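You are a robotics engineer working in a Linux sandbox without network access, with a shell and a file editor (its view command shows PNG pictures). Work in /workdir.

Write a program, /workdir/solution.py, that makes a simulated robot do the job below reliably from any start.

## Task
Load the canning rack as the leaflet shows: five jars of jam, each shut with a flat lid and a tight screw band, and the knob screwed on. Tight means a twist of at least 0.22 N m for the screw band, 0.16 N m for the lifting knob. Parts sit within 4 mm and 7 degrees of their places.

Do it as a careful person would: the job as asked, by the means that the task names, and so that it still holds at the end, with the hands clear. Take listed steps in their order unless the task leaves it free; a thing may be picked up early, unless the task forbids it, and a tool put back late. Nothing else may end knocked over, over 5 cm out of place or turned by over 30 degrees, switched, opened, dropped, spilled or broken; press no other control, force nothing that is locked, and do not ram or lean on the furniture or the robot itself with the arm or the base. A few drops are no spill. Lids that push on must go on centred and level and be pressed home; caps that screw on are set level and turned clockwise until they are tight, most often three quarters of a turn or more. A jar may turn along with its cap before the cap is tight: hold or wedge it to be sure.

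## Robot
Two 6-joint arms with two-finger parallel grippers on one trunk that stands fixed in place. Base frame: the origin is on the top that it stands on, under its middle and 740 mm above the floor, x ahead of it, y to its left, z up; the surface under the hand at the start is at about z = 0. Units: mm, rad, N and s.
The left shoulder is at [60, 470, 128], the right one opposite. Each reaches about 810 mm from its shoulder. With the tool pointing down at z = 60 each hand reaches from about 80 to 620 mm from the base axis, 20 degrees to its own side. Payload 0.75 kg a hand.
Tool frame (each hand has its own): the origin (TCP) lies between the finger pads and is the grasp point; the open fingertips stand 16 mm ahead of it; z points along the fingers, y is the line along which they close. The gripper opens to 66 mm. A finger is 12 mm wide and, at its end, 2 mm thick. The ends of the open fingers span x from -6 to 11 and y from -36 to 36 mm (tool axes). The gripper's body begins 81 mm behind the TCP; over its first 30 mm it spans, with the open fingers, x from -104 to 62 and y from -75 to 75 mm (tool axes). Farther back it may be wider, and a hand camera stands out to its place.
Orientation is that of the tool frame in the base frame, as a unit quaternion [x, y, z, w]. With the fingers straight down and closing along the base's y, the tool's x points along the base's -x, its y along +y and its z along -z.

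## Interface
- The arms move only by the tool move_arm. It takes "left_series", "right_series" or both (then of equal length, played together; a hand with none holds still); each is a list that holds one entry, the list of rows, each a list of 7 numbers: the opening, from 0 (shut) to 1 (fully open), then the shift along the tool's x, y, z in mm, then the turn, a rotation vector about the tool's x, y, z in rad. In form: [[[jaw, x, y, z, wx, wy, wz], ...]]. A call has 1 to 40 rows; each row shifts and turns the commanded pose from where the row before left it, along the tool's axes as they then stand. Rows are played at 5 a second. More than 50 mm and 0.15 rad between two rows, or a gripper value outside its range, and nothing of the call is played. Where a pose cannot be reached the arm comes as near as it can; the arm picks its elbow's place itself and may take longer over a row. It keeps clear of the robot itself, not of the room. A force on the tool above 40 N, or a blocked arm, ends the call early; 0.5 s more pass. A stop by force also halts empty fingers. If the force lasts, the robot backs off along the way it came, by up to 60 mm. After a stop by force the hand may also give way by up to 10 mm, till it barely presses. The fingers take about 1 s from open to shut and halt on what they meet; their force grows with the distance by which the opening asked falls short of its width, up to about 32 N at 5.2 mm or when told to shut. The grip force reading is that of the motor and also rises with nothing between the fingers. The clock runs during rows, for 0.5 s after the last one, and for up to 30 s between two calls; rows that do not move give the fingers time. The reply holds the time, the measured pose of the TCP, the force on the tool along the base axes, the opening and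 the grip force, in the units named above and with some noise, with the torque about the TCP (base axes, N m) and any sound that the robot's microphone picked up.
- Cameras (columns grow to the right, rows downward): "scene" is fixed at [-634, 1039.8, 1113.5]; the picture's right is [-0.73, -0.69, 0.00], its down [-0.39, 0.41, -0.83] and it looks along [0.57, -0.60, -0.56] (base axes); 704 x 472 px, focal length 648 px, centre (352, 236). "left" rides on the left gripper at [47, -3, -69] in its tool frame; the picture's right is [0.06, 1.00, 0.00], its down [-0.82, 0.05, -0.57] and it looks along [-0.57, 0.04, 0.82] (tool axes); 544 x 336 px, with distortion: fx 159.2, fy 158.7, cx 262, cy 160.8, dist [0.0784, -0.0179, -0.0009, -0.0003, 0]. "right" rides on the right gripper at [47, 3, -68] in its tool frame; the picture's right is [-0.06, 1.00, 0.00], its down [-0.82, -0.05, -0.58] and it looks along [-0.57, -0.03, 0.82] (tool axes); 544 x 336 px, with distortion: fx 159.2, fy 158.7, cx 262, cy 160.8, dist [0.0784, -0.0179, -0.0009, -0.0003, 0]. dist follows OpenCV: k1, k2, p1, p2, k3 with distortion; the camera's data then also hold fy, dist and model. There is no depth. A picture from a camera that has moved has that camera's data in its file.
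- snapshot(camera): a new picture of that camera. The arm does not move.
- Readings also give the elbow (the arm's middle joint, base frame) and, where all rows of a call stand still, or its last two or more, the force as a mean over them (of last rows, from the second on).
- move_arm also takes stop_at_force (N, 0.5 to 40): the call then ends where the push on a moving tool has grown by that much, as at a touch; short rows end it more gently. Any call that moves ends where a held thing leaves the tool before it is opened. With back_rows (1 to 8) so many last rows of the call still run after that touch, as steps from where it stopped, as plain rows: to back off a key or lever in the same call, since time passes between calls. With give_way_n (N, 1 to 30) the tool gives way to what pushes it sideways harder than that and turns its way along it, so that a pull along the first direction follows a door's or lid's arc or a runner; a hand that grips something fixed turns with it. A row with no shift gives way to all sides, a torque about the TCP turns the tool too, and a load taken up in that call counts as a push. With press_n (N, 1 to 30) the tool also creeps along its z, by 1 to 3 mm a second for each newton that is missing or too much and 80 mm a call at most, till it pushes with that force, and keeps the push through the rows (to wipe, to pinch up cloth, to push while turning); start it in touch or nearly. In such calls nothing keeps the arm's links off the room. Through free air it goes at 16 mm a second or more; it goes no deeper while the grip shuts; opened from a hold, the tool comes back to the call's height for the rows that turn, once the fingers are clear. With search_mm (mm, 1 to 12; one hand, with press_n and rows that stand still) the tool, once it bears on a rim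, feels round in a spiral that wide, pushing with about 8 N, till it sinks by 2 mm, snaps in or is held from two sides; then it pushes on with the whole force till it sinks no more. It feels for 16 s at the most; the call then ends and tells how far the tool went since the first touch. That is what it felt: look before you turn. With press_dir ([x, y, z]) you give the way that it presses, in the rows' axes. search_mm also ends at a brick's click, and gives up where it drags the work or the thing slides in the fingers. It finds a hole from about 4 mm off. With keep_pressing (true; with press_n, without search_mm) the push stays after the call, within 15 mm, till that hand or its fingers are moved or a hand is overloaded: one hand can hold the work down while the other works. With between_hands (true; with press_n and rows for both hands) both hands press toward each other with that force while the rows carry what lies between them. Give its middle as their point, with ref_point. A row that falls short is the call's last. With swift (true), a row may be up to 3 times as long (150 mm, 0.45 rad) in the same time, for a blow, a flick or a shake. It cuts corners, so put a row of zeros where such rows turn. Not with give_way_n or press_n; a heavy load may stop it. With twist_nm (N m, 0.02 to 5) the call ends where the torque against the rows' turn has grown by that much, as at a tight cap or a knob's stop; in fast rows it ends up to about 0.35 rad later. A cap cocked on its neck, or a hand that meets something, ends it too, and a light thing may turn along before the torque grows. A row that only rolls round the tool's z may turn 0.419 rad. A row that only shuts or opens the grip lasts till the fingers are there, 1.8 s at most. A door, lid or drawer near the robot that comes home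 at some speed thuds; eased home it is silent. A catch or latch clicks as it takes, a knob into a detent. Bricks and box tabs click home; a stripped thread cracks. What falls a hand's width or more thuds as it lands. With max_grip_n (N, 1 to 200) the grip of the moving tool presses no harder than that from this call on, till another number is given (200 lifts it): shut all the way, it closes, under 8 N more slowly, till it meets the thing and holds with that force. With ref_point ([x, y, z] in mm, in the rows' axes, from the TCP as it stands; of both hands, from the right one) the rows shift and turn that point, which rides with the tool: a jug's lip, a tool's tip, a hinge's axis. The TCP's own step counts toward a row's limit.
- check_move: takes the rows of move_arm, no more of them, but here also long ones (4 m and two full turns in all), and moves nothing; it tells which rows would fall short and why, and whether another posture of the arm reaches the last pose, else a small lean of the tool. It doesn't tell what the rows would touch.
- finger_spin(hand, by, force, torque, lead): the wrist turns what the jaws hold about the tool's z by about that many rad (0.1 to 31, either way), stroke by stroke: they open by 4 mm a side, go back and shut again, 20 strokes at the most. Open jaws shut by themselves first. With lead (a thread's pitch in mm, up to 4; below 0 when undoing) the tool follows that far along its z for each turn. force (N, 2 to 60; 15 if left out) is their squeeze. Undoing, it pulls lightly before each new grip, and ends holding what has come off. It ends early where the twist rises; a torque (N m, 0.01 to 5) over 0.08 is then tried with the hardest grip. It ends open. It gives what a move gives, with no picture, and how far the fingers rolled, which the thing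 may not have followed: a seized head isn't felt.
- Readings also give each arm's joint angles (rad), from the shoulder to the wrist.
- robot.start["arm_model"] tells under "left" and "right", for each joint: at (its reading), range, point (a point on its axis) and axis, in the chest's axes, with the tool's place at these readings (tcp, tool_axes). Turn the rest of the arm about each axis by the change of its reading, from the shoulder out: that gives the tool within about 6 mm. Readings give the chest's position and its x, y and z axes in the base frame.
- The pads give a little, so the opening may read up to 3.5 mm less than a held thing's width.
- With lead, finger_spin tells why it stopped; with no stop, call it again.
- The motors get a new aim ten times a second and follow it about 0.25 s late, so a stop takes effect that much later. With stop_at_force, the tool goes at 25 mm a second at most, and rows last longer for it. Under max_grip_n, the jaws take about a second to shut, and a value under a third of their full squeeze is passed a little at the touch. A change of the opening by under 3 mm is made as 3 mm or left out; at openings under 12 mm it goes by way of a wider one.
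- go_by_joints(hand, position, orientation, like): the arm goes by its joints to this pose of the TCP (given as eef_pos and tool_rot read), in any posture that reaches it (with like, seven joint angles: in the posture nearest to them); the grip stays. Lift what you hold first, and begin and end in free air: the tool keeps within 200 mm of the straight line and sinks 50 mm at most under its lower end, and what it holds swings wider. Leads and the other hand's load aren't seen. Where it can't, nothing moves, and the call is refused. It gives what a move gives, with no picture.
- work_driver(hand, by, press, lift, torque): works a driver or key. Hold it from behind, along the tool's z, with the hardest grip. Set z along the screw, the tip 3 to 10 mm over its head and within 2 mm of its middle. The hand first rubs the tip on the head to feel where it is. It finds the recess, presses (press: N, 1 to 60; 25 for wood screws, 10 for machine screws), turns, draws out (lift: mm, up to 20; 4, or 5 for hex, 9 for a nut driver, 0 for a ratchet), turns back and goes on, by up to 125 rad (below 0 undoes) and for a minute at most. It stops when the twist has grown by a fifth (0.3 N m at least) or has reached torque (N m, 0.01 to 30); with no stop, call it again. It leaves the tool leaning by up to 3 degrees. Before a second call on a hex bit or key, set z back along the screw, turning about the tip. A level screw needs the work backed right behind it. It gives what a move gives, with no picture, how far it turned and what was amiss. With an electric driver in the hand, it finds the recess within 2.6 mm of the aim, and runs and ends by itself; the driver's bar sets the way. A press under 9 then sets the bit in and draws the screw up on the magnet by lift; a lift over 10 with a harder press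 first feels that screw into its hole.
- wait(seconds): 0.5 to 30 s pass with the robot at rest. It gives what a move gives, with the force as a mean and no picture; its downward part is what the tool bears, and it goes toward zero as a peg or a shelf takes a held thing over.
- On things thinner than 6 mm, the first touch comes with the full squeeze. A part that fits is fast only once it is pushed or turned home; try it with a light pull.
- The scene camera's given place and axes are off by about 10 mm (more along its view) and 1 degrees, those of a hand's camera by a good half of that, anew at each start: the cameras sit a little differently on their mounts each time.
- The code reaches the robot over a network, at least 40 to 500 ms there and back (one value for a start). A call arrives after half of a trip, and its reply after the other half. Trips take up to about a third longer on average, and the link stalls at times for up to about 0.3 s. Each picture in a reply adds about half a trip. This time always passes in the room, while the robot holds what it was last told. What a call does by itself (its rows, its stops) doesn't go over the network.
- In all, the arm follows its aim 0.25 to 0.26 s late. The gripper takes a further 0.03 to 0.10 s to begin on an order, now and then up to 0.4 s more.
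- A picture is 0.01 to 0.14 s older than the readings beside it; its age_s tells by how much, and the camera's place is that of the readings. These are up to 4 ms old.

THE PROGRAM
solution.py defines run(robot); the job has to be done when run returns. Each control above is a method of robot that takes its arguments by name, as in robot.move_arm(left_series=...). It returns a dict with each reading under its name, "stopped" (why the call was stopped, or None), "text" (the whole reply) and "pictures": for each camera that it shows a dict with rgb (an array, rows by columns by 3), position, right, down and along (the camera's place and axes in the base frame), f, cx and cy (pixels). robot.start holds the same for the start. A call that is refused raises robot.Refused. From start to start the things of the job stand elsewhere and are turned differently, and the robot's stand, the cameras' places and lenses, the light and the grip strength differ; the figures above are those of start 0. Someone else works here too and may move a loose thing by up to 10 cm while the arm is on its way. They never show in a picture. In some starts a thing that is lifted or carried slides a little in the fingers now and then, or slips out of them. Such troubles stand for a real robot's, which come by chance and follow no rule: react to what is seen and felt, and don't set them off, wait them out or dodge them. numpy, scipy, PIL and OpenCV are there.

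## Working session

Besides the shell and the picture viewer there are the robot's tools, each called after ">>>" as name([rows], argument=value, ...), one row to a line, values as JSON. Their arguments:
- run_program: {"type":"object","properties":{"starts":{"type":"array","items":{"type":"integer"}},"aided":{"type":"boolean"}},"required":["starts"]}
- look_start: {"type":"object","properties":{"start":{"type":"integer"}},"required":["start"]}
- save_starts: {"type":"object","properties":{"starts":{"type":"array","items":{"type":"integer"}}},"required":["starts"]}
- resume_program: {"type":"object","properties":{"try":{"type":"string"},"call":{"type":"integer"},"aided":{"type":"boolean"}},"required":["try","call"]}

Start 0 reads:
time: 0.0
left_eef_pos: [324.6, 137.6, 249.6]
left_tool_rot: [0.003, 1.0, 0.005, -0.005]
left_contact_force: [-0.4, 0.1, 0.3]
left_moment: [-0.04, -0.02, 0.01]
left_width: 66.0
left_finger_force: 0.0
left_joint angles: [0.897, 0.248, 0.0, 1.171, 0.002, 1.738, 0.892]
left_elbow: [142.1, 367.0, 403.7]
right_eef_pos: [310.8, -167.2, 250.4]
right_tool_rot: [-0.003, 1.0, -0.006, -0.005]
right_contact_force: [-0.1, -1.3, -0.4]
right_moment: [0.0, -0.04, 0.01]
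right_width: 66.0
right_finger_force: 0.0
right_joint angles: [0.88, 0.131, 0.0, 1.332, 0.0, 1.695, 0.874]
right_elbow: [122.0, -394.8, 418.1]
chest position: [0.1, 0.1, 128.1]
chest axes: [[1.0, 0.0, 0.0], [0.0, 1.0, 0.0], [0.0, 0.0, 1.0]]
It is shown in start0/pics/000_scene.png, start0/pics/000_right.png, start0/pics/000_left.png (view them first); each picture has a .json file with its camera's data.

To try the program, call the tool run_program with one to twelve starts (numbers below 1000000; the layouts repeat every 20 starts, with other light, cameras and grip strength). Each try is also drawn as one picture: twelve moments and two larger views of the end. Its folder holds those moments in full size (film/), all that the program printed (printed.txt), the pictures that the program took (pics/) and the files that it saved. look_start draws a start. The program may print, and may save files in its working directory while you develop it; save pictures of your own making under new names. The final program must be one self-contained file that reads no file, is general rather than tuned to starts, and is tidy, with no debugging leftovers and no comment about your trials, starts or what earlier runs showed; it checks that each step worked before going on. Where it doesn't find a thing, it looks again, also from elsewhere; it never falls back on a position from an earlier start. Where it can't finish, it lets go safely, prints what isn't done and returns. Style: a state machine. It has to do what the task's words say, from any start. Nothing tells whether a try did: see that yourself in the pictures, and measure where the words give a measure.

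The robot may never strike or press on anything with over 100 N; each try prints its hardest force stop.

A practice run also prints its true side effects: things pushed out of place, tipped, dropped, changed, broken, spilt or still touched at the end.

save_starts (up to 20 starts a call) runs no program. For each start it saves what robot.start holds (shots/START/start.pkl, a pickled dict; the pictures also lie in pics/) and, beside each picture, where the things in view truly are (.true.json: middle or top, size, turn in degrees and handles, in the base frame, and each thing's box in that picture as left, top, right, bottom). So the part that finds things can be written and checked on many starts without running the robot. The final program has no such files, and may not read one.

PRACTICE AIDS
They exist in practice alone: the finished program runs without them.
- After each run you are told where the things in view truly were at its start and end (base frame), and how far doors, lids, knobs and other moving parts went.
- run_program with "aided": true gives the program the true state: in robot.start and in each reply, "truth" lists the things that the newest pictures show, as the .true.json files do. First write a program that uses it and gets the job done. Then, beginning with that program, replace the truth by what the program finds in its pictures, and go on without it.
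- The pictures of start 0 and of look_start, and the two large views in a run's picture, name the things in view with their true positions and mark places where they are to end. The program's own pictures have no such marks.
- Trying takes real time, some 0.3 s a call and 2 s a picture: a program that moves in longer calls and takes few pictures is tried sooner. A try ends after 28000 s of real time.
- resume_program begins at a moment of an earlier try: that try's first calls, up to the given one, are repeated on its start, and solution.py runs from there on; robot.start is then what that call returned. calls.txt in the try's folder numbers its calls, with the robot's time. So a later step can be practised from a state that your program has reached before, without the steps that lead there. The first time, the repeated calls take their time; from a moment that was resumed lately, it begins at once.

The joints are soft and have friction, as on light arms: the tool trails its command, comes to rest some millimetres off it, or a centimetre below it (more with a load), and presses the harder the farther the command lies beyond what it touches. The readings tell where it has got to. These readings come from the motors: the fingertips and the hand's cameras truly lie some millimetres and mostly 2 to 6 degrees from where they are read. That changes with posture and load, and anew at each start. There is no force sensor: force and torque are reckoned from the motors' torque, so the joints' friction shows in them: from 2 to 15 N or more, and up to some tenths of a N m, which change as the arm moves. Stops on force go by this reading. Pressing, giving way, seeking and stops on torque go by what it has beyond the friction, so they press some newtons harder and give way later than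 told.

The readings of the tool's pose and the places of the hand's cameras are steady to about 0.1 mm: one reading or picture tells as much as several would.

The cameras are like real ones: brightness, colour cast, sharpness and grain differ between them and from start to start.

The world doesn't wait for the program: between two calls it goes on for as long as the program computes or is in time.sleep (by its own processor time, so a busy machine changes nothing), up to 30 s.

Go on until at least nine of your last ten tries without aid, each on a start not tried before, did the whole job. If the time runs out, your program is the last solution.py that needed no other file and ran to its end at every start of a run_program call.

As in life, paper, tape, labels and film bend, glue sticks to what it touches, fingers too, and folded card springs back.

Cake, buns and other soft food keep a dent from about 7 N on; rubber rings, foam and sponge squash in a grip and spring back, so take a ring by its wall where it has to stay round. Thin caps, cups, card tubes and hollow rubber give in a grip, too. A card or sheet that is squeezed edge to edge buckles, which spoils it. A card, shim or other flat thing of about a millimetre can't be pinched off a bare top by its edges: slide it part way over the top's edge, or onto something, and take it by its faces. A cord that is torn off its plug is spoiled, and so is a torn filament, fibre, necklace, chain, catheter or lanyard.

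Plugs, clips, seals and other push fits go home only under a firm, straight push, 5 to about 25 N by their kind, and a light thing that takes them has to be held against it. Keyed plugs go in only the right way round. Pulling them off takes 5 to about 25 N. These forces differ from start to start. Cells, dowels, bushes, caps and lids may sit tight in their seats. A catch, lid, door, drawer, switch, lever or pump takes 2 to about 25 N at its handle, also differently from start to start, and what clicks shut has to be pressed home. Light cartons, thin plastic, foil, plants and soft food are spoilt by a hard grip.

```bash
cd /workdir; ls -laR . | head -50; for f in start0/pics/*.json; do echo $f; cat $f; echo; done; nproc; free -g; python3 -c "import sys, numpy, scipy, cv2; print(sys.version, numpy.__version__, scipy.__version__, cv2.__version__)"
```

```text
.:
total 16
drwxr-xr-x  4 agent agent 4096 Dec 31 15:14 .
drwxr-xr-x 22 root  root  4096 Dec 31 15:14 ..
drwxr-xr-x  2 agent agent 4096 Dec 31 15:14 pics
drwxr-xr-x  3 agent agent 4096 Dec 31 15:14 start0

./pics:
total 8
drwxr-xr-x 2 agent agent 4096 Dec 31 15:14 .
drwxr-xr-x 4 agent agent 4096 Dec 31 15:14 ..

./start0:
total 12
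drwxr-xr-x 3 agent agent 4096 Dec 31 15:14 .
drwxr-xr-x 4 agent agent 4096 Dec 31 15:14 ..
drwxr-xr-x 2 agent agent 4096 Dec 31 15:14 pics

./start0/pics:
total 1120
drwxr-xr-x 2 agent agent   4096 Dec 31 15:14 .
drwxr-xr-x 3 agent agent   4096 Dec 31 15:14 ..
-rw-r--r-- 1 agent agent    273 Jan  1  1970 000_left.json
-rw-r--r-- 1 agent agent 279472 Jan  1  1970 000_left.png
-rw-r--r-- 1 agent agent    278 Jan  1  1970 000_right.json
-rw-r--r-- 1 agent agent 293396 Jan  1  1970 000_right.png
-rw-r--r-- 1 agent agent    198 Jan  1  1970 000_scene.json
-rw-r--r-- 1 agent agent 545460 Jan  1  1970 000_scene.png
start0/pics/000_left.json
{"position": [277.1, 134.3, 317.2], "right": [-0.0554, 0.9984, 0.013], "down": [0.8236, 0.0384, 0.5659], "along": [0.5645, 0.042, -0.8244], "f": 159.2, "cx": 262.0, "cy": 160.8, "fy": 158.7, "dist": [0.0784, -0.0179, -0.0009, -0.0003, 0], "model": "radial", "age_s": 0.038}
start0/pics/000_right.json
{"position": [263.7, -164.0, 319.3], "right": [0.0549, 0.9984, -0.0115], "down": [0.8227, -0.0387, 0.5671], "along": [0.5658, -0.0406, -0.8235], "f": 159.2, "cx": 262.0, "cy": 160.8, "fy": 158.7, "dist": [0.0784, -0.0179, -0.0009, -0.0003, 0], "model": "radial", "age_s": 0.018}
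start0/pics/000_scene.json
{"position": [-634.0, 1039.8, 1113.5], "right": [-0.7254, -0.6883, 0.0], "down": [-0.3888, 0.4097, -0.8252], "along": [0.568, -0.5986, -0.5648], "f": 648.4, "cx": 352.0, "cy": 236.0, "age_s": 0.054}
2
               total        used        free      shared  buff/cache   available
Mem:               3           0           3           0           0           3
Swap:              0           0           0
3.13.15 (main, Aug  5 2026, 12:25:43) [GCC 15.3.0] 2.3.5 1.16.1 4.12.0
```

View /workdir/start0/pics/000_scene.png

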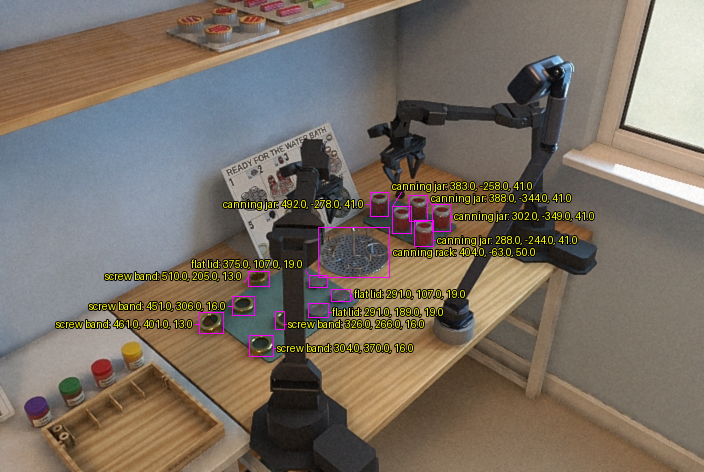

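View /workdir/start0/pics/000_right.png

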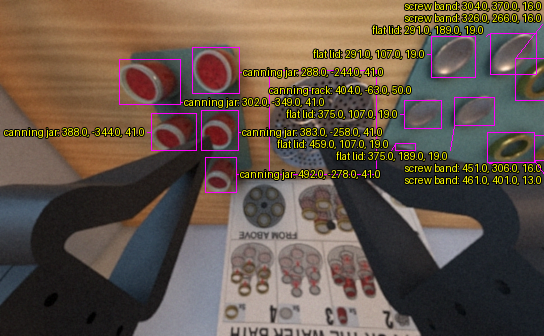

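View /workdir/start0/pics/000_left.png

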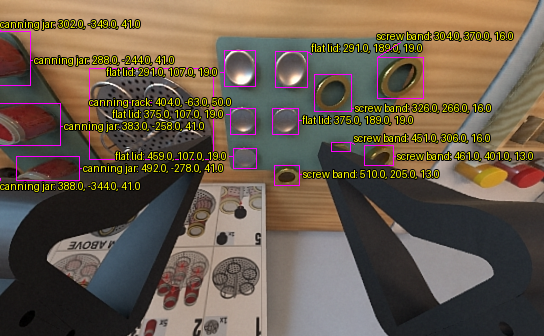

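>>> save_starts(starts=[0,1,2,3,4,5,6,7,8,9,10,11,12,13,14,15,16,17,18,19])

```text
shots/0: start.pkl, pics/000_scene.true.json, pics/000_right.true.json, pics/000_left.true.json
shots/1: start.pkl, pics/000_scene.true.json, pics/000_right.true.json, pics/000_left.true.json
shots/2: start.pkl, pics/000_scene.true.json, pics/000_right.true.json, pics/000_left.true.json
shots/3: start.pkl, pics/000_scene.true.json, pics/000_right.true.json, pics/000_left.true.json
shots/4: start.pkl, pics/000_scene.true.json, pics/000_right.true.json, pics/000_left.true.json
shots/5: start.pkl, pics/000_scene.true.json, pics/000_right.true.json, pics/000_left.true.json
shots/6: start.pkl, pics/000_scene.true.json, pics/000_right.true.json, pics/000_left.true.json
shots/7: start.pkl, pics/000_scene.true.json, pics/000_right.true.json, pics/000_left.true.json
shots/8: start.pkl, pics/000_scene.true.json, pics/000_right.true.json, pics/000_left.true.json
shots/9: start.pkl, pics/000_scene.true.json, pics/000_right.true.json, pics/000_left.true.json
shots/10: start.pkl, pics/000_scene.true.json, pics/000_right.true.json, pics/000_left.true.json
shots/11: start.pkl, pics/000_scene.true.json, pics/000_right.true.json, pics/000_left.true.json
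shots/12: start.pkl, pics/000_scene.true.json, pics/000_right.true.json, pics/000_left.true.json
shots/13: start.pkl, pics/000_scene.true.json, pics/000_right.true.json, pics/000_left.true.json
shots/14: start.pkl, pics/000_scene.true.json, pics/000_right.true.json, pics/000_left.true.json
shots/15: start.pkl, pics/000_scene.true.json, pics/000_right.true.json, pics/000_left.true.json
shots/16: start.pkl, pics/000_scene.true.json, pics/000_right.true.json, pics/000_left.true.json
shots/17: start.pkl, pics/000_scene.true.json, pics/000_right.true.json, pics/000_left.true.json
shots/18: start.pkl, pics/000_scene.true.json, pics/000_right.true.json, pics/000_left.true.json
shots/19: start.pkl, pics/000_scene.true.json, pics/000_right.true.json, pics/000_left.true.json
```

```bash
cd /workdir; ls -la . shots/0 shots/0/pics; for f in shots/0/pics/*.true.json; do echo $f; cat $f; echo; done; python3 -c "
import pickle
d=pickle.load(open('shots/0/start.pkl','rb'))
for k,v in d.items():
    if k=='pictures':
        for c,p in v.items(): print(c,{a:(b if a!='rgb' else b.shape) for a,b in p.items()})
    else: print(k,repr(v))
"; pip list 2>/dev/null | head -50
```

```text
.:
total 20
drwxr-xr-x  5 agent agent 4096 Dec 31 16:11 .
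drwxr-xr-x 22 root  root  4096 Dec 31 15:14 ..
drwxr-xr-x  2 agent agent 4096 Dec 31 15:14 pics
drwxr-xr-x 22 agent agent 4096 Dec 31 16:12 shots
drwxr-xr-x  3 agent agent 4096 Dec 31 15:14 start0

shots/0:
total 2064
drwxr-xr-x  3 agent agent    4096 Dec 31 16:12 .
drwxr-xr-x 22 agent agent    4096 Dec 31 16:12 ..
drwxr-xr-x  2 agent agent    4096 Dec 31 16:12 pics
-rw-r--r--  1 agent agent 2098441 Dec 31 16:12 start.pkl

shots/0/pics:
total 1128
drwxr-xr-x 2 agent agent   4096 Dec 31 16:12 .
drwxr-xr-x 3 agent agent   4096 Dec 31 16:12 ..
-rw-r--r-- 1 agent agent    273 Jan  1  1970 000_left.json
-rw-r--r-- 1 agent agent 270937 Jan  1  1970 000_left.png
-rw-r--r-- 1 agent agent   2650 Jan  1  1970 000_left.true.json
-rw-r--r-- 1 agent agent    278 Jan  1  1970 000_right.json
-rw-r--r-- 1 agent agent 288283 Jan  1  1970 000_right.png
-rw-r--r-- 1 agent agent   2627 Jan  1  1970 000_right.true.json
-rw-r--r-- 1 agent agent    198 Jan  1  1970 000_scene.json
-rw-r--r-- 1 agent agent 555223 Jan  1  1970 000_scene.png
-rw-r--r-- 1 agent agent   2610 Jan  1  1970 000_scene.true.json
shots/0/pics/000_left.true.json
{"time_s": 0.0, "things": [{"name": "canning rack", "centre": [404.0, -63.0, 50.0], "size": [208.0, 208.0, 100.0], "yaw": -89.0, "tilt": 0, "foot_top_z": [0.0, 100.0], "box": [89, 68, 213, 159]}, {"name": "canning jar", "centre": [288.0, -244.0, 41.0], "size": [55.0, 55.0, 66.0], "yaw": 36.0, "tilt": 0, "foot_top_z": [8.0, 74.0], "box": [-62, 31, 30, 85]}, {"name": "flat lid", "centre": [291.0, 107.0, 19.0], "size": [50.0, 50.0, 5.0], "yaw": 90.0, "tilt": 0, "foot_top_z": [16.0, 21.0], "box": [224, 50, 255, 86]}, {"name": "canning jar", "centre": [383.0, -258.0, 41.0], "size": [55.0, 55.0, 66.0], "yaw": 93.0, "tilt": 0, "foot_top_z": [8.0, 74.0], "box": [-25, 103,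 60, 145]}, {"name": "flat lid", "centre": [375.0, 107.0, 19.0], "size": [50.0, 50.0, 5.0], "yaw": 90.0, "tilt": 0, "foot_top_z": [16.0, 21.0], "box": [230, 108, 255, 134]}, {"name": "canning jar", "centre": [492.0, -278.0, 41.0], "size": [55.0, 55.0, 66.0], "yaw": -81.0, "tilt": 0, "foot_top_z": [8.0, 74.0], "box": [16, 156, 79, 180]}, {"name": "flat lid", "centre": [459.0, 107.0, 19.0], "size": [50.0, 50.0, 5.0], "yaw": 90.0, "tilt": 0, "foot_top_z": [16.0, 21.0], "box": [233, 148, 256, 168]}, {"name": "canning jar", "centre": [302.0, -349.0, 41.0], "size": [55.0, 55.0, 66.0], "yaw": 93.0, "tilt": 0, "foot_top_z": [8.0, 74.0], "box": [-63, 47, -25, 95]}, {"name": "flat lid", "centre": [291.0, 189.0, 19.0], "size": [50.0, 50.0, 5.0], "yaw": 90.0, "tilt": 0, "foot_top_z": [16.0, 21.0], "box": [275, 51, 307, 87]}, {"name": "canning jar", "centre": [388.0, -344.0, 41.0], "size": [55.0, 55.0, 66.0], "yaw": 93.0, "tilt": 0, "foot_top_z": [8.0, 74.0], "box": [-66, 105, -6, 148]}, {"name": "flat lid", "centre": [375.0, 189.0, 19.0], "size": [50.0, 50.0, 5.0], "yaw": 90.0, "tilt": 0, "foot_top_z": [16.0, 21.0], "box": [272, 108, 298, 134]}, {"name": "screw band", "centre": [326.0, 266.0, 16.0], "size": [57.0, 57.0, 15.0], "yaw": 90.0, "tilt": 0, "foot_top_z": [8.0, 23.0], "box": [314, 74, 351, 111]}, {"name": "screw band", "centre": [510.0, 205.0, 13.0], "size": [57.0, 57.0, 15.0], "yaw": 21.0, "tilt": 13, "foot_top_z": [-2.0, 29.0], "box": [274, 165, 299, 185]}, {"name": "screw band", "centre": [451.0, 306.0, 16.0], "size": [57.0, 57.0, 15.0], "yaw": -166.0, "tilt": 0, "foot_top_z": [8.0, 23.0], "box": [331, 142, 350, 151]}, {"name": "screw band", "centre": [461.0, 401.0, 13.0], "size": [57.0, 57.0, 15.0], "yaw": -116.0, "tilt": 12, "foot_top_z": [-2.0, 29.0], "box": [364, 145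, 393, 165]}, {"name": "screw band", "centre": [304.0, 370.0, 16.0], "size": [57.0, 57.0, 15.0], "yaw": -16.0, "tilt": 0, "foot_top_z": [8.0, 23.0], "box": [377, 57, 423, 98]}]}
shots/0/pics/000_right.true.json
{"time_s": 0.0, "things": [{"name": "canning rack", "centre": [404.0, -63.0, 50.0], "size": [208.0, 208.0, 100.0], "yaw": -89.0, "tilt": 0, "foot_top_z": [0.0, 100.0], "box": [269, 70, 376, 174]}, {"name": "canning jar", "centre": [288.0, -244.0, 41.0], "size": [55.0, 55.0, 66.0], "yaw": 36.0, "tilt": 0, "foot_top_z": [8.0, 74.0], "box": [192, 47, 239, 93]}, {"name": "flat lid", "centre": [291.0, 107.0, 19.0], "size": [50.0, 50.0, 5.0], "yaw": 90.0, "tilt": 0, "foot_top_z": [16.0, 21.0], "box": [431, 36, 475, 77]}, {"name": "canning jar", "centre": [383.0, -258.0, 41.0], "size": [55.0, 55.0, 66.0], "yaw": 93.0, "tilt": 0, "foot_top_z": [8.0, 74.0], "box": [201, 110, 238, 150]}, {"name": "flat lid", "centre": [375.0, 107.0, 19.0], "size": [50.0, 50.0, 5.0], "yaw": 90.0, "tilt": 0, "foot_top_z": [16.0, 21.0], "box": [404, 100, 441, 128]}, {"name": "canning jar", "centre": [492.0, -278.0, 41.0], "size": [55.0, 55.0, 66.0], "yaw": -81.0, "tilt": 0, "foot_top_z": [8.0, 74.0], "box": [205, 157, 236, 192]}, {"name": "flat lid", "centre": [459.0, 107.0, 19.0], "size": [50.0, 50.0, 5.0], "yaw": 90.0, "tilt": 0, "foot_top_z": [16.0, 21.0], "box": [395, 143, 415, 150]}, {"name": "canning jar", "centre": [302.0, -349.0, 41.0], "size": [55.0, 55.0, 66.0], "yaw": 93.0, "tilt": 0, "foot_top_z": [8.0, 74.0], "box": [119, 59, 180, 104]}, {"name": "flat lid", "centre": [291.0, 189.0, 19.0], "size": [50.0, 50.0, 5.0], "yaw": 90.0, "tilt": 0, "foot_top_z": [16.0, 21.0], "box": [490, 33, 536, 74]}, {"name": "canning jar", "centre": [388.0, -344.0, 41.0], "size": [55.0, 55.0, 66.0], "yaw":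 93.0, "tilt": 0, "foot_top_z": [8.0, 74.0], "box": [151, 113, 196, 150]}, {"name": "flat lid", "centre": [375.0, 189.0, 19.0], "size": [50.0, 50.0, 5.0], "yaw": 90.0, "tilt": 0, "foot_top_z": [16.0, 21.0], "box": [454, 97, 494, 125]}, {"name": "screw band", "centre": [326.0, 266.0, 16.0], "size": [57.0, 57.0, 15.0], "yaw": 90.0, "tilt": 0, "foot_top_z": [8.0, 23.0], "box": [515, 58, 569, 100]}, {"name": "screw band", "centre": [510.0, 205.0, 13.0], "size": [57.0, 57.0, 15.0], "yaw": 21.0, "tilt": 13, "foot_top_z": [-2.0, 29.0]}, {"name": "screw band", "centre": [451.0, 306.0, 16.0], "size": [57.0, 57.0, 15.0], "yaw": -166.0, "tilt": 0, "foot_top_z": [8.0, 23.0], "box": [487, 132, 534, 162]}, {"name": "screw band", "centre": [461.0, 401.0, 13.0], "size": [57.0, 57.0, 15.0], "yaw": -116.0, "tilt": 12, "foot_top_z": [-2.0, 29.0], "box": [534, 135, 572, 160]}, {"name": "screw band", "centre": [304.0, 370.0, 16.0], "size": [57.0, 57.0, 15.0], "yaw": -16.0, "tilt": 0, "foot_top_z": [8.0, 23.0], "box": [576, 63, 584, 85]}]}
shots/0/pics/000_scene.true.json
{"time_s": 0.0, "things": [{"name": "canning rack", "centre": [404.0, -63.0, 50.0], "size": [208.0, 208.0, 100.0], "yaw": -89.0, "tilt": 0, "foot_top_z": [0.0, 100.0], "box": [318, 227, 389, 277]}, {"name": "canning jar", "centre": [288.0, -244.0, 41.0], "size": [55.0, 55.0, 66.0], "yaw": 36.0, "tilt": 0, "foot_top_z": [8.0, 74.0], "box": [414, 220, 433, 246]}, {"name": "flat lid", "centre": [291.0, 107.0, 19.0], "size": [50.0, 50.0, 5.0], "yaw": 90.0, "tilt": 0, "foot_top_z": [16.0, 21.0], "box": [331, 289, 350, 301]}, {"name": "canning jar", "centre": [383.0, -258.0, 41.0], "size": [55.0, 55.0, 66.0], "yaw": 93.0, "tilt": 0, "foot_top_z": [8.0, 74.0], "box": [392, 206, 411, 233]}, {"name": "flat lid", "centre": [375.0, 107.0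, 19.0], "size": [50.0, 50.0, 5.0], "yaw": 90.0, "tilt": 0, "foot_top_z": [16.0, 21.0], "box": [309, 275, 327, 287]}, {"name": "canning jar", "centre": [492.0, -278.0, 41.0], "size": [55.0, 55.0, 66.0], "yaw": -81.0, "tilt": 0, "foot_top_z": [8.0, 74.0], "box": [370, 192, 388, 216]}, {"name": "flat lid", "centre": [459.0, 107.0, 19.0], "size": [50.0, 50.0, 5.0], "yaw": 90.0, "tilt": 0, "foot_top_z": [16.0, 21.0]}, {"name": "canning jar", "centre": [302.0, -349.0, 41.0], "size": [55.0, 55.0, 66.0], "yaw": 93.0, "tilt": 0, "foot_top_z": [8.0, 74.0], "box": [432, 204, 450, 231]}, {"name": "flat lid", "centre": [291.0, 189.0, 19.0], "size": [50.0, 50.0, 5.0], "yaw": 90.0, "tilt": 0, "foot_top_z": [16.0, 21.0], "box": [308, 303, 328, 317]}, {"name": "canning jar", "centre": [388.0, -344.0, 41.0], "size": [55.0, 55.0, 66.0], "yaw": 93.0, "tilt": 0, "foot_top_z": [8.0, 74.0], "box": [409, 195, 427, 221]}, {"name": "flat lid", "centre": [375.0, 189.0, 19.0], "size": [50.0, 50.0, 5.0], "yaw": 90.0, "tilt": 0, "foot_top_z": [16.0, 21.0]}, {"name": "screw band", "centre": [326.0, 266.0, 16.0], "size": [57.0, 57.0, 15.0], "yaw": 90.0, "tilt": 0, "foot_top_z": [8.0, 23.0], "box": [275, 311, 284, 329]}, {"name": "screw band", "centre": [510.0, 205.0, 13.0], "size": [57.0, 57.0, 15.0], "yaw": 21.0, "tilt": 13, "foot_top_z": [-2.0, 29.0], "box": [248, 271, 269, 286]}, {"name": "screw band", "centre": [451.0, 306.0, 16.0], "size": [57.0, 57.0, 15.0], "yaw": -166.0, "tilt": 0, "foot_top_z": [8.0, 23.0], "box": [232, 296, 254, 315]}, {"name": "screw band", "centre": [461.0, 401.0, 13.0], "size": [57.0, 57.0, 15.0], "yaw": -116.0, "tilt": 12, "foot_top_z": [-2.0, 29.0], "box": [199, 312, 223, 333]}, {"name": "screw band", "centre": [304.0, 370.0, 16.0], "size": [57.0, 57.0, 15.0], "yaw": -16.0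, "tilt": 0, "foot_top_z": [8.0, 23.0], "box": [249, 335, 273, 356]}]}
stopped None
text 'time: 0.0\nleft_eef_pos: [324.6, 137.6, 249.6]\nleft_tool_rot: [0.003, 1.0, 0.005, -0.005]\nleft_contact_force: [-0.4, 0.1, 0.3]\nleft_moment: [-0.04, -0.02, 0.01]\nleft_width: 66.0\nleft_finger_force: 0.0\nleft_joint angles: [0.897, 0.248, 0.0, 1.171, 0.002, 1.738, 0.892]\nleft_elbow: [142.1, 367.0, 403.7]\nright_eef_pos: [310.8, -167.2, 250.4]\nright_tool_rot: [-0.003, 1.0, -0.006, -0.005]\nright_contact_force: [-0.1, -1.3, -0.4]\nright_moment: [0.0, -0.04, 0.01]\nright_width: 66.0\nright_finger_force: 0.0\nright_joint angles: [0.88, 0.131, 0.0, 1.332, 0.0, 1.695, 0.874]\nright_elbow: [122.0, -394.8, 418.1]\nchest position: [0.1, 0.1, 128.1]\nchest axes: [[1.0, 0.0, 0.0], [0.0, 1.0, 0.0], [0.0, 0.0, 1.0]]'
time 0.0
left_eef_pos [324.6, 137.6, 249.6]
left_tool_rot [0.003, 1.0, 0.005, -0.005]
left_contact_force [-0.4, 0.1, 0.3]
left_moment [-0.04, -0.02, 0.01]
left_width 66.0
left_finger_force 0.0
left_joint angles [0.897, 0.248, 0.0, 1.171, 0.002, 1.738, 0.892]
left_elbow [142.1, 367.0, 403.7]
right_eef_pos [310.8, -167.2, 250.4]
right_tool_rot [-0.003, 1.0, -0.006, -0.005]
right_contact_force [-0.1, -1.3, -0.4]
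right_moment [0.0, -0.04, 0.01]
right_width 66.0
right_finger_force 0.0
right_joint angles [0.88, 0.131, 0.0, 1.332, 0.0, 1.695, 0.874]
right_elbow [122.0, -394.8, 418.1]
chest position [0.1, 0.1, 128.1]
chest axes [[1.0, 0.0, 0.0], [0.0, 1.0, 0.0], [0.0, 0.0, 1.0]]
scene {'position': array([-634. , 1039.8, 1113.5]), 'right': array([-0.7254, -0.6883,  0.    ]), 'down': array([-0.3888,  0.4097, -0.8252]), 'along': array([ 0.568 , -0.5986, -0.5648]), 'f': 648.4, 'cx': 352.0, 'cy': 236.0, 'age_s': 0.054, 'rgb': (472, 704, 3)}
right {'position': array([ 263.7, -164. ,  319.3]), 'right': array([ 0.0549,  0.9984, -0.0115]), 'down': array([ 0.8227, -0.0387,  0.5671]), 'along': array([ 0.5658, -0.0406, -0.8235]), 'f': 159.2, 'cx': 262.0, 'cy': 160.8, 'fy': 158.7, 'dist': array([ 0.0784, -0.0179, -0.0009, -0.0003,  0.    ]), 'model': 'radial', 'age_s': 0.018, 'rgb': (336, 544, 3)}
left {'position': array([277.1, 134.3, 317.2]), 'right': array([-0.0554,  0.9984,  0.013 ]), 'down': array([0.8236, 0.0384, 0.5659]), 'along': array([ 0.5645,  0.042 , -0.8244]), 'f': 159.2, 'cx': 262.0, 'cy': 160.8, 'fy': 158.7, 'dist': array([ 0.0784, -0.0179, -0.0009, -0.0003,  0.    ]), 'model': 'radial', 'age_s': 0.038, 'rgb': (336, 544, 3)}
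arm_model {'left': {'at': [0.89745, 0.24871, 0.0, 1.17042, 0.00244, 1.7387, 0.89256], 'range': [[-3.05433, 3.05433], [-1.81514, 1.22173], [0.0, 0.0], [0.03491, 3.10669], [-3.05433, 3.05433], [-1.8326, 2.19911], [-3.05433, 3.05433]], 'point': [[60.0, 470.0, -48.0], [60.0, 470.0, 0.0], [60.0, 470.0, 0.0], [142.0, 367.1, 276.1], [265.3, 212.6, 306.4], [327.0, 135.3, 321.5], [325.7, 136.5, 216.7]], 'axis': [[0.0, 0.0, -1.0], [0.7818, 0.6236, 0.0], [0.0, 0.0, 0.0], [0.7818, 0.6236, 0.0], [-0.6164, 0.7728, -0.151], [0.782, 0.6233, -0.0024], [0.012, -0.0112, 0.9999]], 'slides': [False, False, False, False, False, False, False], 'tcp': [324.6, 137.5, 121.7], 'tool_axes': [[-0.9999, 0.0044, 0.0113], [0.0045, 0.9999, 0.0111], [-0.0112, 0.0112, -0.9999]]}, 'right': {'at': [0.8793, 0.1302, 0.0, 1.33238, 0.00052, 1.69471, 0.87389], 'range': [[-3.05433, 3.05433], [-1.81514, 1.22173], [0.0, 0.0], [0.03491, 3.10669], [-3.05433, 3.05433], [-1.8326, 2.19911], [-3.05433, 3.05433]], 'point': [[60.0, -470.0, -48.0], [60.0, -470.0, 0.0], [60.0, -470.0, 0.0], [122.5, -394.5, 289.8], [249.3, -241.3, 311.3], [312.7, -164.8, 322.1], [311.6, -166.0, 217.4]], 'axis': [[0.0, 0.0, 1.0], [-0.7703, 0.6377, 0.0], [0.0, 0.0, 0.0], [-0.7703, 0.6377, 0.0], [0.634, 0.7658, 0.1079], [-0.7703, 0.6376, 0.0005], [-0.0104, -0.0118, -0.9999]], 'slides': [False, False, False, False, False, False, False], 'tcp': [310.7, -167.1, 122.4], 'tool_axes': [[-0.9999, -0.0046, 0.0097], [-0.0047, 0.9999, -0.0117], [-0.0096, -0.0118, -0.9999]]}}
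```

```bash
cd /workdir; mkdir -p v; python3 -c "
import json,glob
for s in range(20):
    th={}
    for c in ['scene','left','right']:
        for t in json.load(open(f'shots/{s}/pics/000_{c}.true.json'))['things']:
            th[(t['name'],tuple(t['centre']))]=t
    print('---',s)
    for n in sorted(set(k[0] for k in th)):
        ts=[t for k,t in th.items() if k[0]==n]
        print(n,ts[0]['size'],[(tuple(int(x) for x in t['centre']),t['tilt']) if t['tilt'] else tuple(int(x) for x in t['centre']) for t in ts], ts[0]['yaw'] if 'rack' in n else '', {k:v for k,v in ts[0].items() if k not in ('name','centre','size','yaw','tilt','box')})
"
python3 -c "
import cv2,numpy as np
a=cv2.imread('shots/0/pics/000_scene.png')
cv2.imwrite('v/a.png',cv2.resize(a[110:380,180:480],None,fx=4,fy=4,interpolation=cv2.INTER_CUBIC))
a=cv2.imread('shots/0/pics/000_right.png')[::-1,::-1]
b=cv2.imread('shots/0/pics/000_left.png')[::-1,::-1]
cv2.imwrite('v/b.png',cv2.resize(np.vstack([a,b]),None,fx=2.5,fy=2.5,interpolation=cv2.INTER_CUBIC))
"
```

```text
--- 0
canning jar [55.0, 55.0, 66.0] [(288, -244, 41), (383, -258, 41), (492, -278, 41), (302, -349, 41), (388, -344, 41)]  {'foot_top_z': [8.0, 74.0]}
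canning rack [208.0, 208.0, 100.0] [(404, -63, 50)] -89.0 {'foot_top_z': [0.0, 100.0]}
flat lid [50.0, 50.0, 5.0] [(291, 107, 19), (375, 107, 19), (459, 107, 19), (291, 189, 19), (375, 189, 19)]  {'foot_top_z': [16.0, 21.0]}
screw band [57.0, 57.0, 15.0] [(326, 266, 16), ((510, 205, 13), 13), (451, 306, 16), ((461, 401, 13), 12), (304, 370, 16)]  {'foot_top_z': [8.0, 23.0]}
--- 1
canning jar [55.0, 55.0, 66.0] [(219, -229, 41), (322, -238, 41), (440, -255, 41), (233, -320, 41), (322, -345, 41)]  {'foot_top_z': [8.0, 74.0]}
canning rack [208.0, 208.0, 100.0] [(343, -54, 50)] -94.0 {'foot_top_z': [0.0, 100.0]}
flat lid [50.0, 50.0, 5.0] [(228, 123, 19), (312, 118, 19), (395, 113, 19), (233, 205, 19), (316, 200, 19)]  {'foot_top_z': [16.0, 21.0]}
screw band [57.0, 57.0, 15.0] [(237, 286, 16), (314, 291, 16), (414, 212, 16), (231, 390, 16), (418, 355, 16)]  {'foot_top_z': [8.0, 23.0]}
--- 2
canning jar [55.0, 55.0, 66.0] [(254, -260, 41), (367, -250, 41), (484, -291, 41), (290, -344, 41), ((400, -388, 39), 19)]  {'foot_top_z': [8.0, 74.0]}
canning rack [208.0, 208.0, 100.0] [(361, -67, 50)] -87.0 {'foot_top_z': [0.0, 100.0]}
flat lid [50.0, 50.0, 5.0] [(301, 101, 19), (385, 105, 19), (469, 109, 19), (297, 183, 19), (381, 187, 19)]  {'foot_top_z': [16.0, 21.0]}
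screw band [57.0, 57.0, 15.0] [(293, 265, 16), (377, 269, 16), (493, 255, 16), (290, 347, 16), (374, 351, 16)]  {'foot_top_z': [8.0, 23.0]}
--- 3
canning jar [55.0, 55.0, 66.0] [(286, -203, 41), (372, -206, 41), (458, -209, 41), (260, -317, 41), (381, -333, 41)]  {'foot_top_z': [8.0, 74.0]}
canning rack [208.0, 208.0, 100.0] [(371, -35, 50)] -93.0 {'foot_top_z': [0.0, 100.0]}
flat lid [50.0, 50.0, 5.0] [(297, 154, 19), (381, 149, 19), (465, 145, 19), (301, 235, 19), (385, 231, 19)]  {'foot_top_z': [16.0, 21.0]}
screw band [57.0, 57.0, 15.0] [(305, 317, 16), (389, 313, 16), (510, 274, 16), (310, 399, 16), ((396, 439, 14), 14)]  {'foot_top_z': [8.0, 23.0]}
--- 4
canning jar [55.0, 55.0, 66.0] [((186, -191, 39), 18), (323, -209, 41), (409, -215, 41), ((258, -348, 38), 15), (355, -313, 41)]  {'foot_top_z': [-2.0, 80.0]}
canning rack [208.0, 208.0, 100.0] [(338, -25, 50)] -84.0 {'foot_top_z': [0.0, 100.0]}
flat lid [50.0, 50.0, 5.0] [(240, 156, 19), (324, 159, 19), (408, 162, 19), (237, 238, 19), (321, 241, 19)]  {'foot_top_z': [16.0, 21.0]}
screw band [57.0, 57.0, 15.0] [(234, 320, 16), (318, 323, 16), (406, 282, 16), ((225, 447, 14), 13), ((318, 451, 14), 13)]  {'foot_top_z': [8.0, 23.0]}
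--- 5
canning jar [55.0, 55.0, 66.0] [(255, -227, 41), (365, -247, 41), (477, -254, 41), ((228, -376, 37), 13), (357, -361, 41)]  {'foot_top_z': [8.0, 74.0]}
canning rack [208.0, 208.0, 100.0] [(366, -64, 50)] -92.0 {'foot_top_z': [0.0, 100.0]}
flat lid [50.0, 50.0, 5.0] [(291, 107, 19), (375, 107, 19), (459, 107, 19), (291, 189, 19), (375, 189, 19)]  {'foot_top_z': [16.0, 21.0]}
screw band [57.0, 57.0, 15.0] [(275, 284, 16), (375, 271, 16), (473, 205, 16), ((513, 314, 13), 12), (380, 384, 16)]  {'foot_top_z': [8.0, 23.0]}
--- 6
canning jar [55.0, 55.0, 66.0] [(292, -241, 41), (376, -259, 41), (460, -276, 41), (274, -325, 41), (359, -343, 41)]  {'foot_top_z': [8.0, 74.0]}
canning rack [208.0, 208.0, 100.0] [(375, -65, 50)] -90.0 {'foot_top_z': [0.0, 100.0]}
flat lid [50.0, 50.0, 5.0] [(286, 103, 19), (370, 104, 19), (454, 105, 19), (286, 185, 19), (370, 186, 19)]  {'foot_top_z': [16.0, 21.0]}
screw band [57.0, 57.0, 15.0] [(285, 267, 16), (459, 180, 16), (443, 263, 16), (312, 339, 16), (396, 364, 16)]  {'foot_top_z': [8.0, 23.0]}
--- 7
canning jar [55.0, 55.0, 66.0] [(233, -224, 41), (335, -242, 41), (446, -219, 41), ((199, -365, 38), 15), (384, -366, 41)]  {'foot_top_z': [8.0, 74.0]}
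canning rack [208.0, 208.0, 100.0] [(325, -65, 50)] -90.0 {'foot_top_z': [0.0, 100.0]}
flat lid [50.0, 50.0, 5.0] [(238, 107, 19), (322, 104, 19), (406, 100, 19), (242, 189, 19), (326, 186, 19)]  {'foot_top_z': [16.0, 21.0]}
screw band [57.0, 57.0, 15.0] [(245, 271, 16), (329, 268, 16), (413, 279, 16), ((218, 394, 12), 10), ((337, 390, 15), 16)]  {'foot_top_z': [8.0, 23.0]}
--- 8
canning jar [55.0, 55.0, 66.0] [(261, -253, 41), (383, -268, 41), (473, -258, 41), ((246, -397, 39), 18), (376, -353, 41)]  {'foot_top_z': [8.0, 74.0]}
canning rack [208.0, 208.0, 100.0] [(356, -71, 50)] -86.0 {'foot_top_z': [0.0, 100.0]}
flat lid [50.0, 50.0, 5.0] [(291, 107, 19), (375, 107, 19), (459, 107, 19), (291, 189, 19), (375, 189, 19)]  {'foot_top_z': [16.0, 21.0]}
screw band [57.0, 57.0, 15.0] [(291, 271, 16), (394, 285, 16), ((508, 291, 14), 13), ((303, 397, 14), 14), ((400, 399, 14), 13)]  {'foot_top_z': [8.0, 23.0]}
--- 9
canning jar [55.0, 55.0, 66.0] [(295, -250, 41), (381, -250, 41), (471, -278, 41), (295, -336, 41), (378, -369, 41)]  {'foot_top_z': [8.0, 74.0]}
canning rack [208.0, 208.0, 100.0] [(369, -68, 50)] -95.0 {'foot_top_z': [0.0, 100.0]}
flat lid [50.0, 50.0, 5.0] [(286, 101, 19), (370, 99, 19), (454, 98, 19), (288, 183, 19), (372, 181, 19)]  {'foot_top_z': [16.0, 21.0]}
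screw band [57.0, 57.0, 15.0] [(289, 292, 16), (373, 263, 16), (482, 281, 16), ((237, 399, 12), 9), ((482, 369, 14), 15)]  {'foot_top_z': [8.0, 23.0]}
--- 10
canning jar [55.0, 55.0, 66.0] [(274, -243, 41), (360, -243, 41), (446, -242, 41), (242, -345, 41), (397, -329, 41)]  {'foot_top_z': [8.0, 74.0]}
canning rack [208.0, 208.0, 100.0] [(394, -55, 50)] -90.0 {'foot_top_z': [0.0, 100.0]}
flat lid [50.0, 50.0, 5.0] [(286, 110, 19), (370, 106, 19), (454, 103, 19), (289, 192, 19), (373, 188, 19)]  {'foot_top_z': [16.0, 21.0]}
screw band [57.0, 57.0, 15.0] [(292, 273, 16), (413, 267, 16), ((509, 212, 13), 13), (280, 365, 16), ((442, 392, 15), 15)]  {'foot_top_z': [8.0, 23.0]}
--- 11
canning jar [55.0, 55.0, 66.0] [(224, -229, 41), (309, -216, 41), (415, -242, 41), (203, -331, 41), ((333, -353, 39), 21)]  {'foot_top_z': [8.0, 74.0]}
canning rack [208.0, 208.0, 100.0] [(256, -8, 50)] -176.0 {'foot_top_z': [0.0, 100.0]}
flat lid [50.0, 50.0, 5.0] [(241, 157, 19), (325, 157, 19), (409, 157, 19), (241, 239, 19), (325, 239, 19)]  {'foot_top_z': [16.0, 21.0]}
screw band [57.0, 57.0, 15.0] [(241, 321, 16), (325, 321, 16), (429, 357, 16), (241, 403, 16), (325, 403, 16)]  {'foot_top_z': [8.0, 23.0]}
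--- 12
canning jar [55.0, 55.0, 66.0] [(230, -257, 41), (316, -264, 41), (402, -270, 41), (187, -367, 41), (300, -388, 41)]  {'foot_top_z': [8.0, 74.0]}
canning rack [208.0, 208.0, 100.0] [(330, -71, 50)] -101.0 {'foot_top_z': [0.0, 100.0]}
flat lid [50.0, 50.0, 5.0] [(248, 113, 19), (332, 111, 19), (416, 108, 19), (251, 195, 19), (335, 193, 19)]  {'foot_top_z': [16.0, 21.0]}
screw band [57.0, 57.0, 15.0] [(253, 277, 16), (337, 275, 16), (433, 226, 16), (256, 359, 16), (455, 355, 16)]  {'foot_top_z': [8.0, 23.0]}
--- 13
canning jar [55.0, 55.0, 66.0] [(292, -276, 41), (393, -266, 41), (478, -279, 41), ((243, -384, 38), 17), (380, -351, 41)]  {'foot_top_z': [8.0, 74.0]}
canning rack [208.0, 208.0, 100.0] [(383, -65, 50)] -93.0 {'foot_top_z': [0.0, 100.0]}
flat lid [50.0, 50.0, 5.0] [(295, 103, 19), (378, 110, 19), (462, 116, 19), (288, 184, 19), (372, 191, 19)]  {'foot_top_z': [16.0, 21.0]}
screw band [57.0, 57.0, 15.0] [(474, 197, 16), (310, 272, 16), (473, 297, 16), (282, 377, 16), ((435, 404, 14), 15)]  {'foot_top_z': [8.0, 23.0]}
--- 14
canning jar [55.0, 55.0, 66.0] [((116, -250, 37), 12), (262, -251, 41), (348, -251, 41), (177, -338, 41), (263, -337, 41)]  {'foot_top_z': [-3.0, 78.0]}
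canning rack [208.0, 208.0, 100.0] [(261, -72, 50)] -97.0 {'foot_top_z': [0.0, 100.0]}
flat lid [50.0, 50.0, 5.0] [(200, 102, 19), (284, 100, 19), (368, 98, 19), (202, 184, 19), (286, 182, 19)]  {'foot_top_z': [16.0, 21.0]}
screw band [57.0, 57.0, 15.0] [(205, 255, 16), (288, 264, 16), (395, 278, 16), (206, 348, 16), ((362, 386, 14), 15)]  {'foot_top_z': [8.0, 23.0]}
--- 15
canning jar [55.0, 55.0, 66.0] [(249, -170, 41), (363, -215, 41), ((344, -336, 39), 20), ((235, -346, 37), 12), ((446, -345, 37), 12)]  {'foot_top_z': [8.0, 74.0]}
canning rack [208.0, 208.0, 100.0] [(325, -15, 50)] -90.0 {'foot_top_z': [0.0, 100.0]}
flat lid [50.0, 50.0, 5.0] [(243, 151, 19), (326, 147, 19), (410, 143, 19), (246, 233, 19), (330, 229, 19)]  {'foot_top_z': [16.0, 21.0]}
screw band [57.0, 57.0, 15.0] [(250, 315, 16), (334, 311, 16), (419, 340, 16), (254, 397, 16), (338, 393, 16)]  {'foot_top_z': [8.0, 23.0]}
--- 16
canning jar [55.0, 55.0, 66.0] [((445, -346, 37), 13), (315, -211, 41), (400, -203, 41), (238, -305, 41), (354, -311, 41)]  {'foot_top_z': [-3.0, 78.0]}
canning rack [208.0, 208.0, 100.0] [(226, -37, 50)] 0.0 {'foot_top_z': [0.0, 100.0]}
flat lid [50.0, 50.0, 5.0] [(233, 164, 19), (316, 153, 19), (399, 143, 19), (243, 245, 19), (326, 235, 19)]  {'foot_top_z': [16.0, 21.0]}
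screw band [57.0, 57.0, 15.0] [(264, 343, 16), (350, 348, 16), (425, 238, 16), ((345, 440, 15), 15), (444, 376, 16)]  {'foot_top_z': [8.0, 23.0]}
--- 17
canning jar [55.0, 55.0, 66.0] [(239, -174, 41), (357, -208, 41), (457, -219, 41), ((242, -343, 38), 16), (351, -294, 41)]  {'foot_top_z': [8.0, 74.0]}
canning rack [208.0, 208.0, 100.0] [(399, -15, 50)] -91.0 {'foot_top_z': [0.0, 100.0]}
flat lid [50.0, 50.0, 5.0] [(291, 157, 19), (375, 157, 19), (459, 157, 19), (291, 239, 19), (375, 239, 19)]  {'foot_top_z': [16.0, 21.0]}
screw band [57.0, 57.0, 15.0] [(291, 321, 16), (375, 321, 16), (468, 231, 16), (466, 437, 16), ((267, 444, 13), 11)]  {'foot_top_z': [8.0, 23.0]}
--- 18
canning jar [55.0, 55.0, 66.0] [(211, -259, 41), (299, -218, 41), (439, -308, 41), (230, -348, 41), (335, -357, 41)]  {'foot_top_z': [8.0, 74.0]}
canning rack [208.0, 208.0, 100.0] [(325, -65, 50)] -90.0 {'foot_top_z': [0.0, 100.0]}
flat lid [50.0, 50.0, 5.0] [(253, 100, 19), (337, 105, 19), (420, 110, 19), (248, 181, 19), (332, 187, 19)]  {'foot_top_z': [16.0, 21.0]}
screw band [57.0, 57.0, 15.0] [(243, 263, 16), (331, 288, 16), ((464, 251, 13), 12), (238, 345, 16), (414, 367, 16)]  {'foot_top_z': [8.0, 23.0]}
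--- 19
canning jar [55.0, 55.0, 66.0] [(234, -230, 41), (312, -258, 41), (397, -271, 41), (196, -362, 41), (346, -386, 41)]  {'foot_top_z': [8.0, 74.0]}
canning rack [208.0, 208.0, 100.0] [(313, -57, 50)] -90.0 {'foot_top_z': [0.0, 100.0]}
flat lid [50.0, 50.0, 5.0] [(247, 109, 19), (331, 114, 19), (415, 119, 19), (242, 190, 19), (325, 196, 19)]  {'foot_top_z': [16.0, 21.0]}
screw band [57.0, 57.0, 15.0] [(236, 272, 16), (320, 278, 16), ((450, 234, 15), 17), (230, 380, 16), (315, 359, 16)]  {'foot_top_z': [8.0, 23.0]}
```

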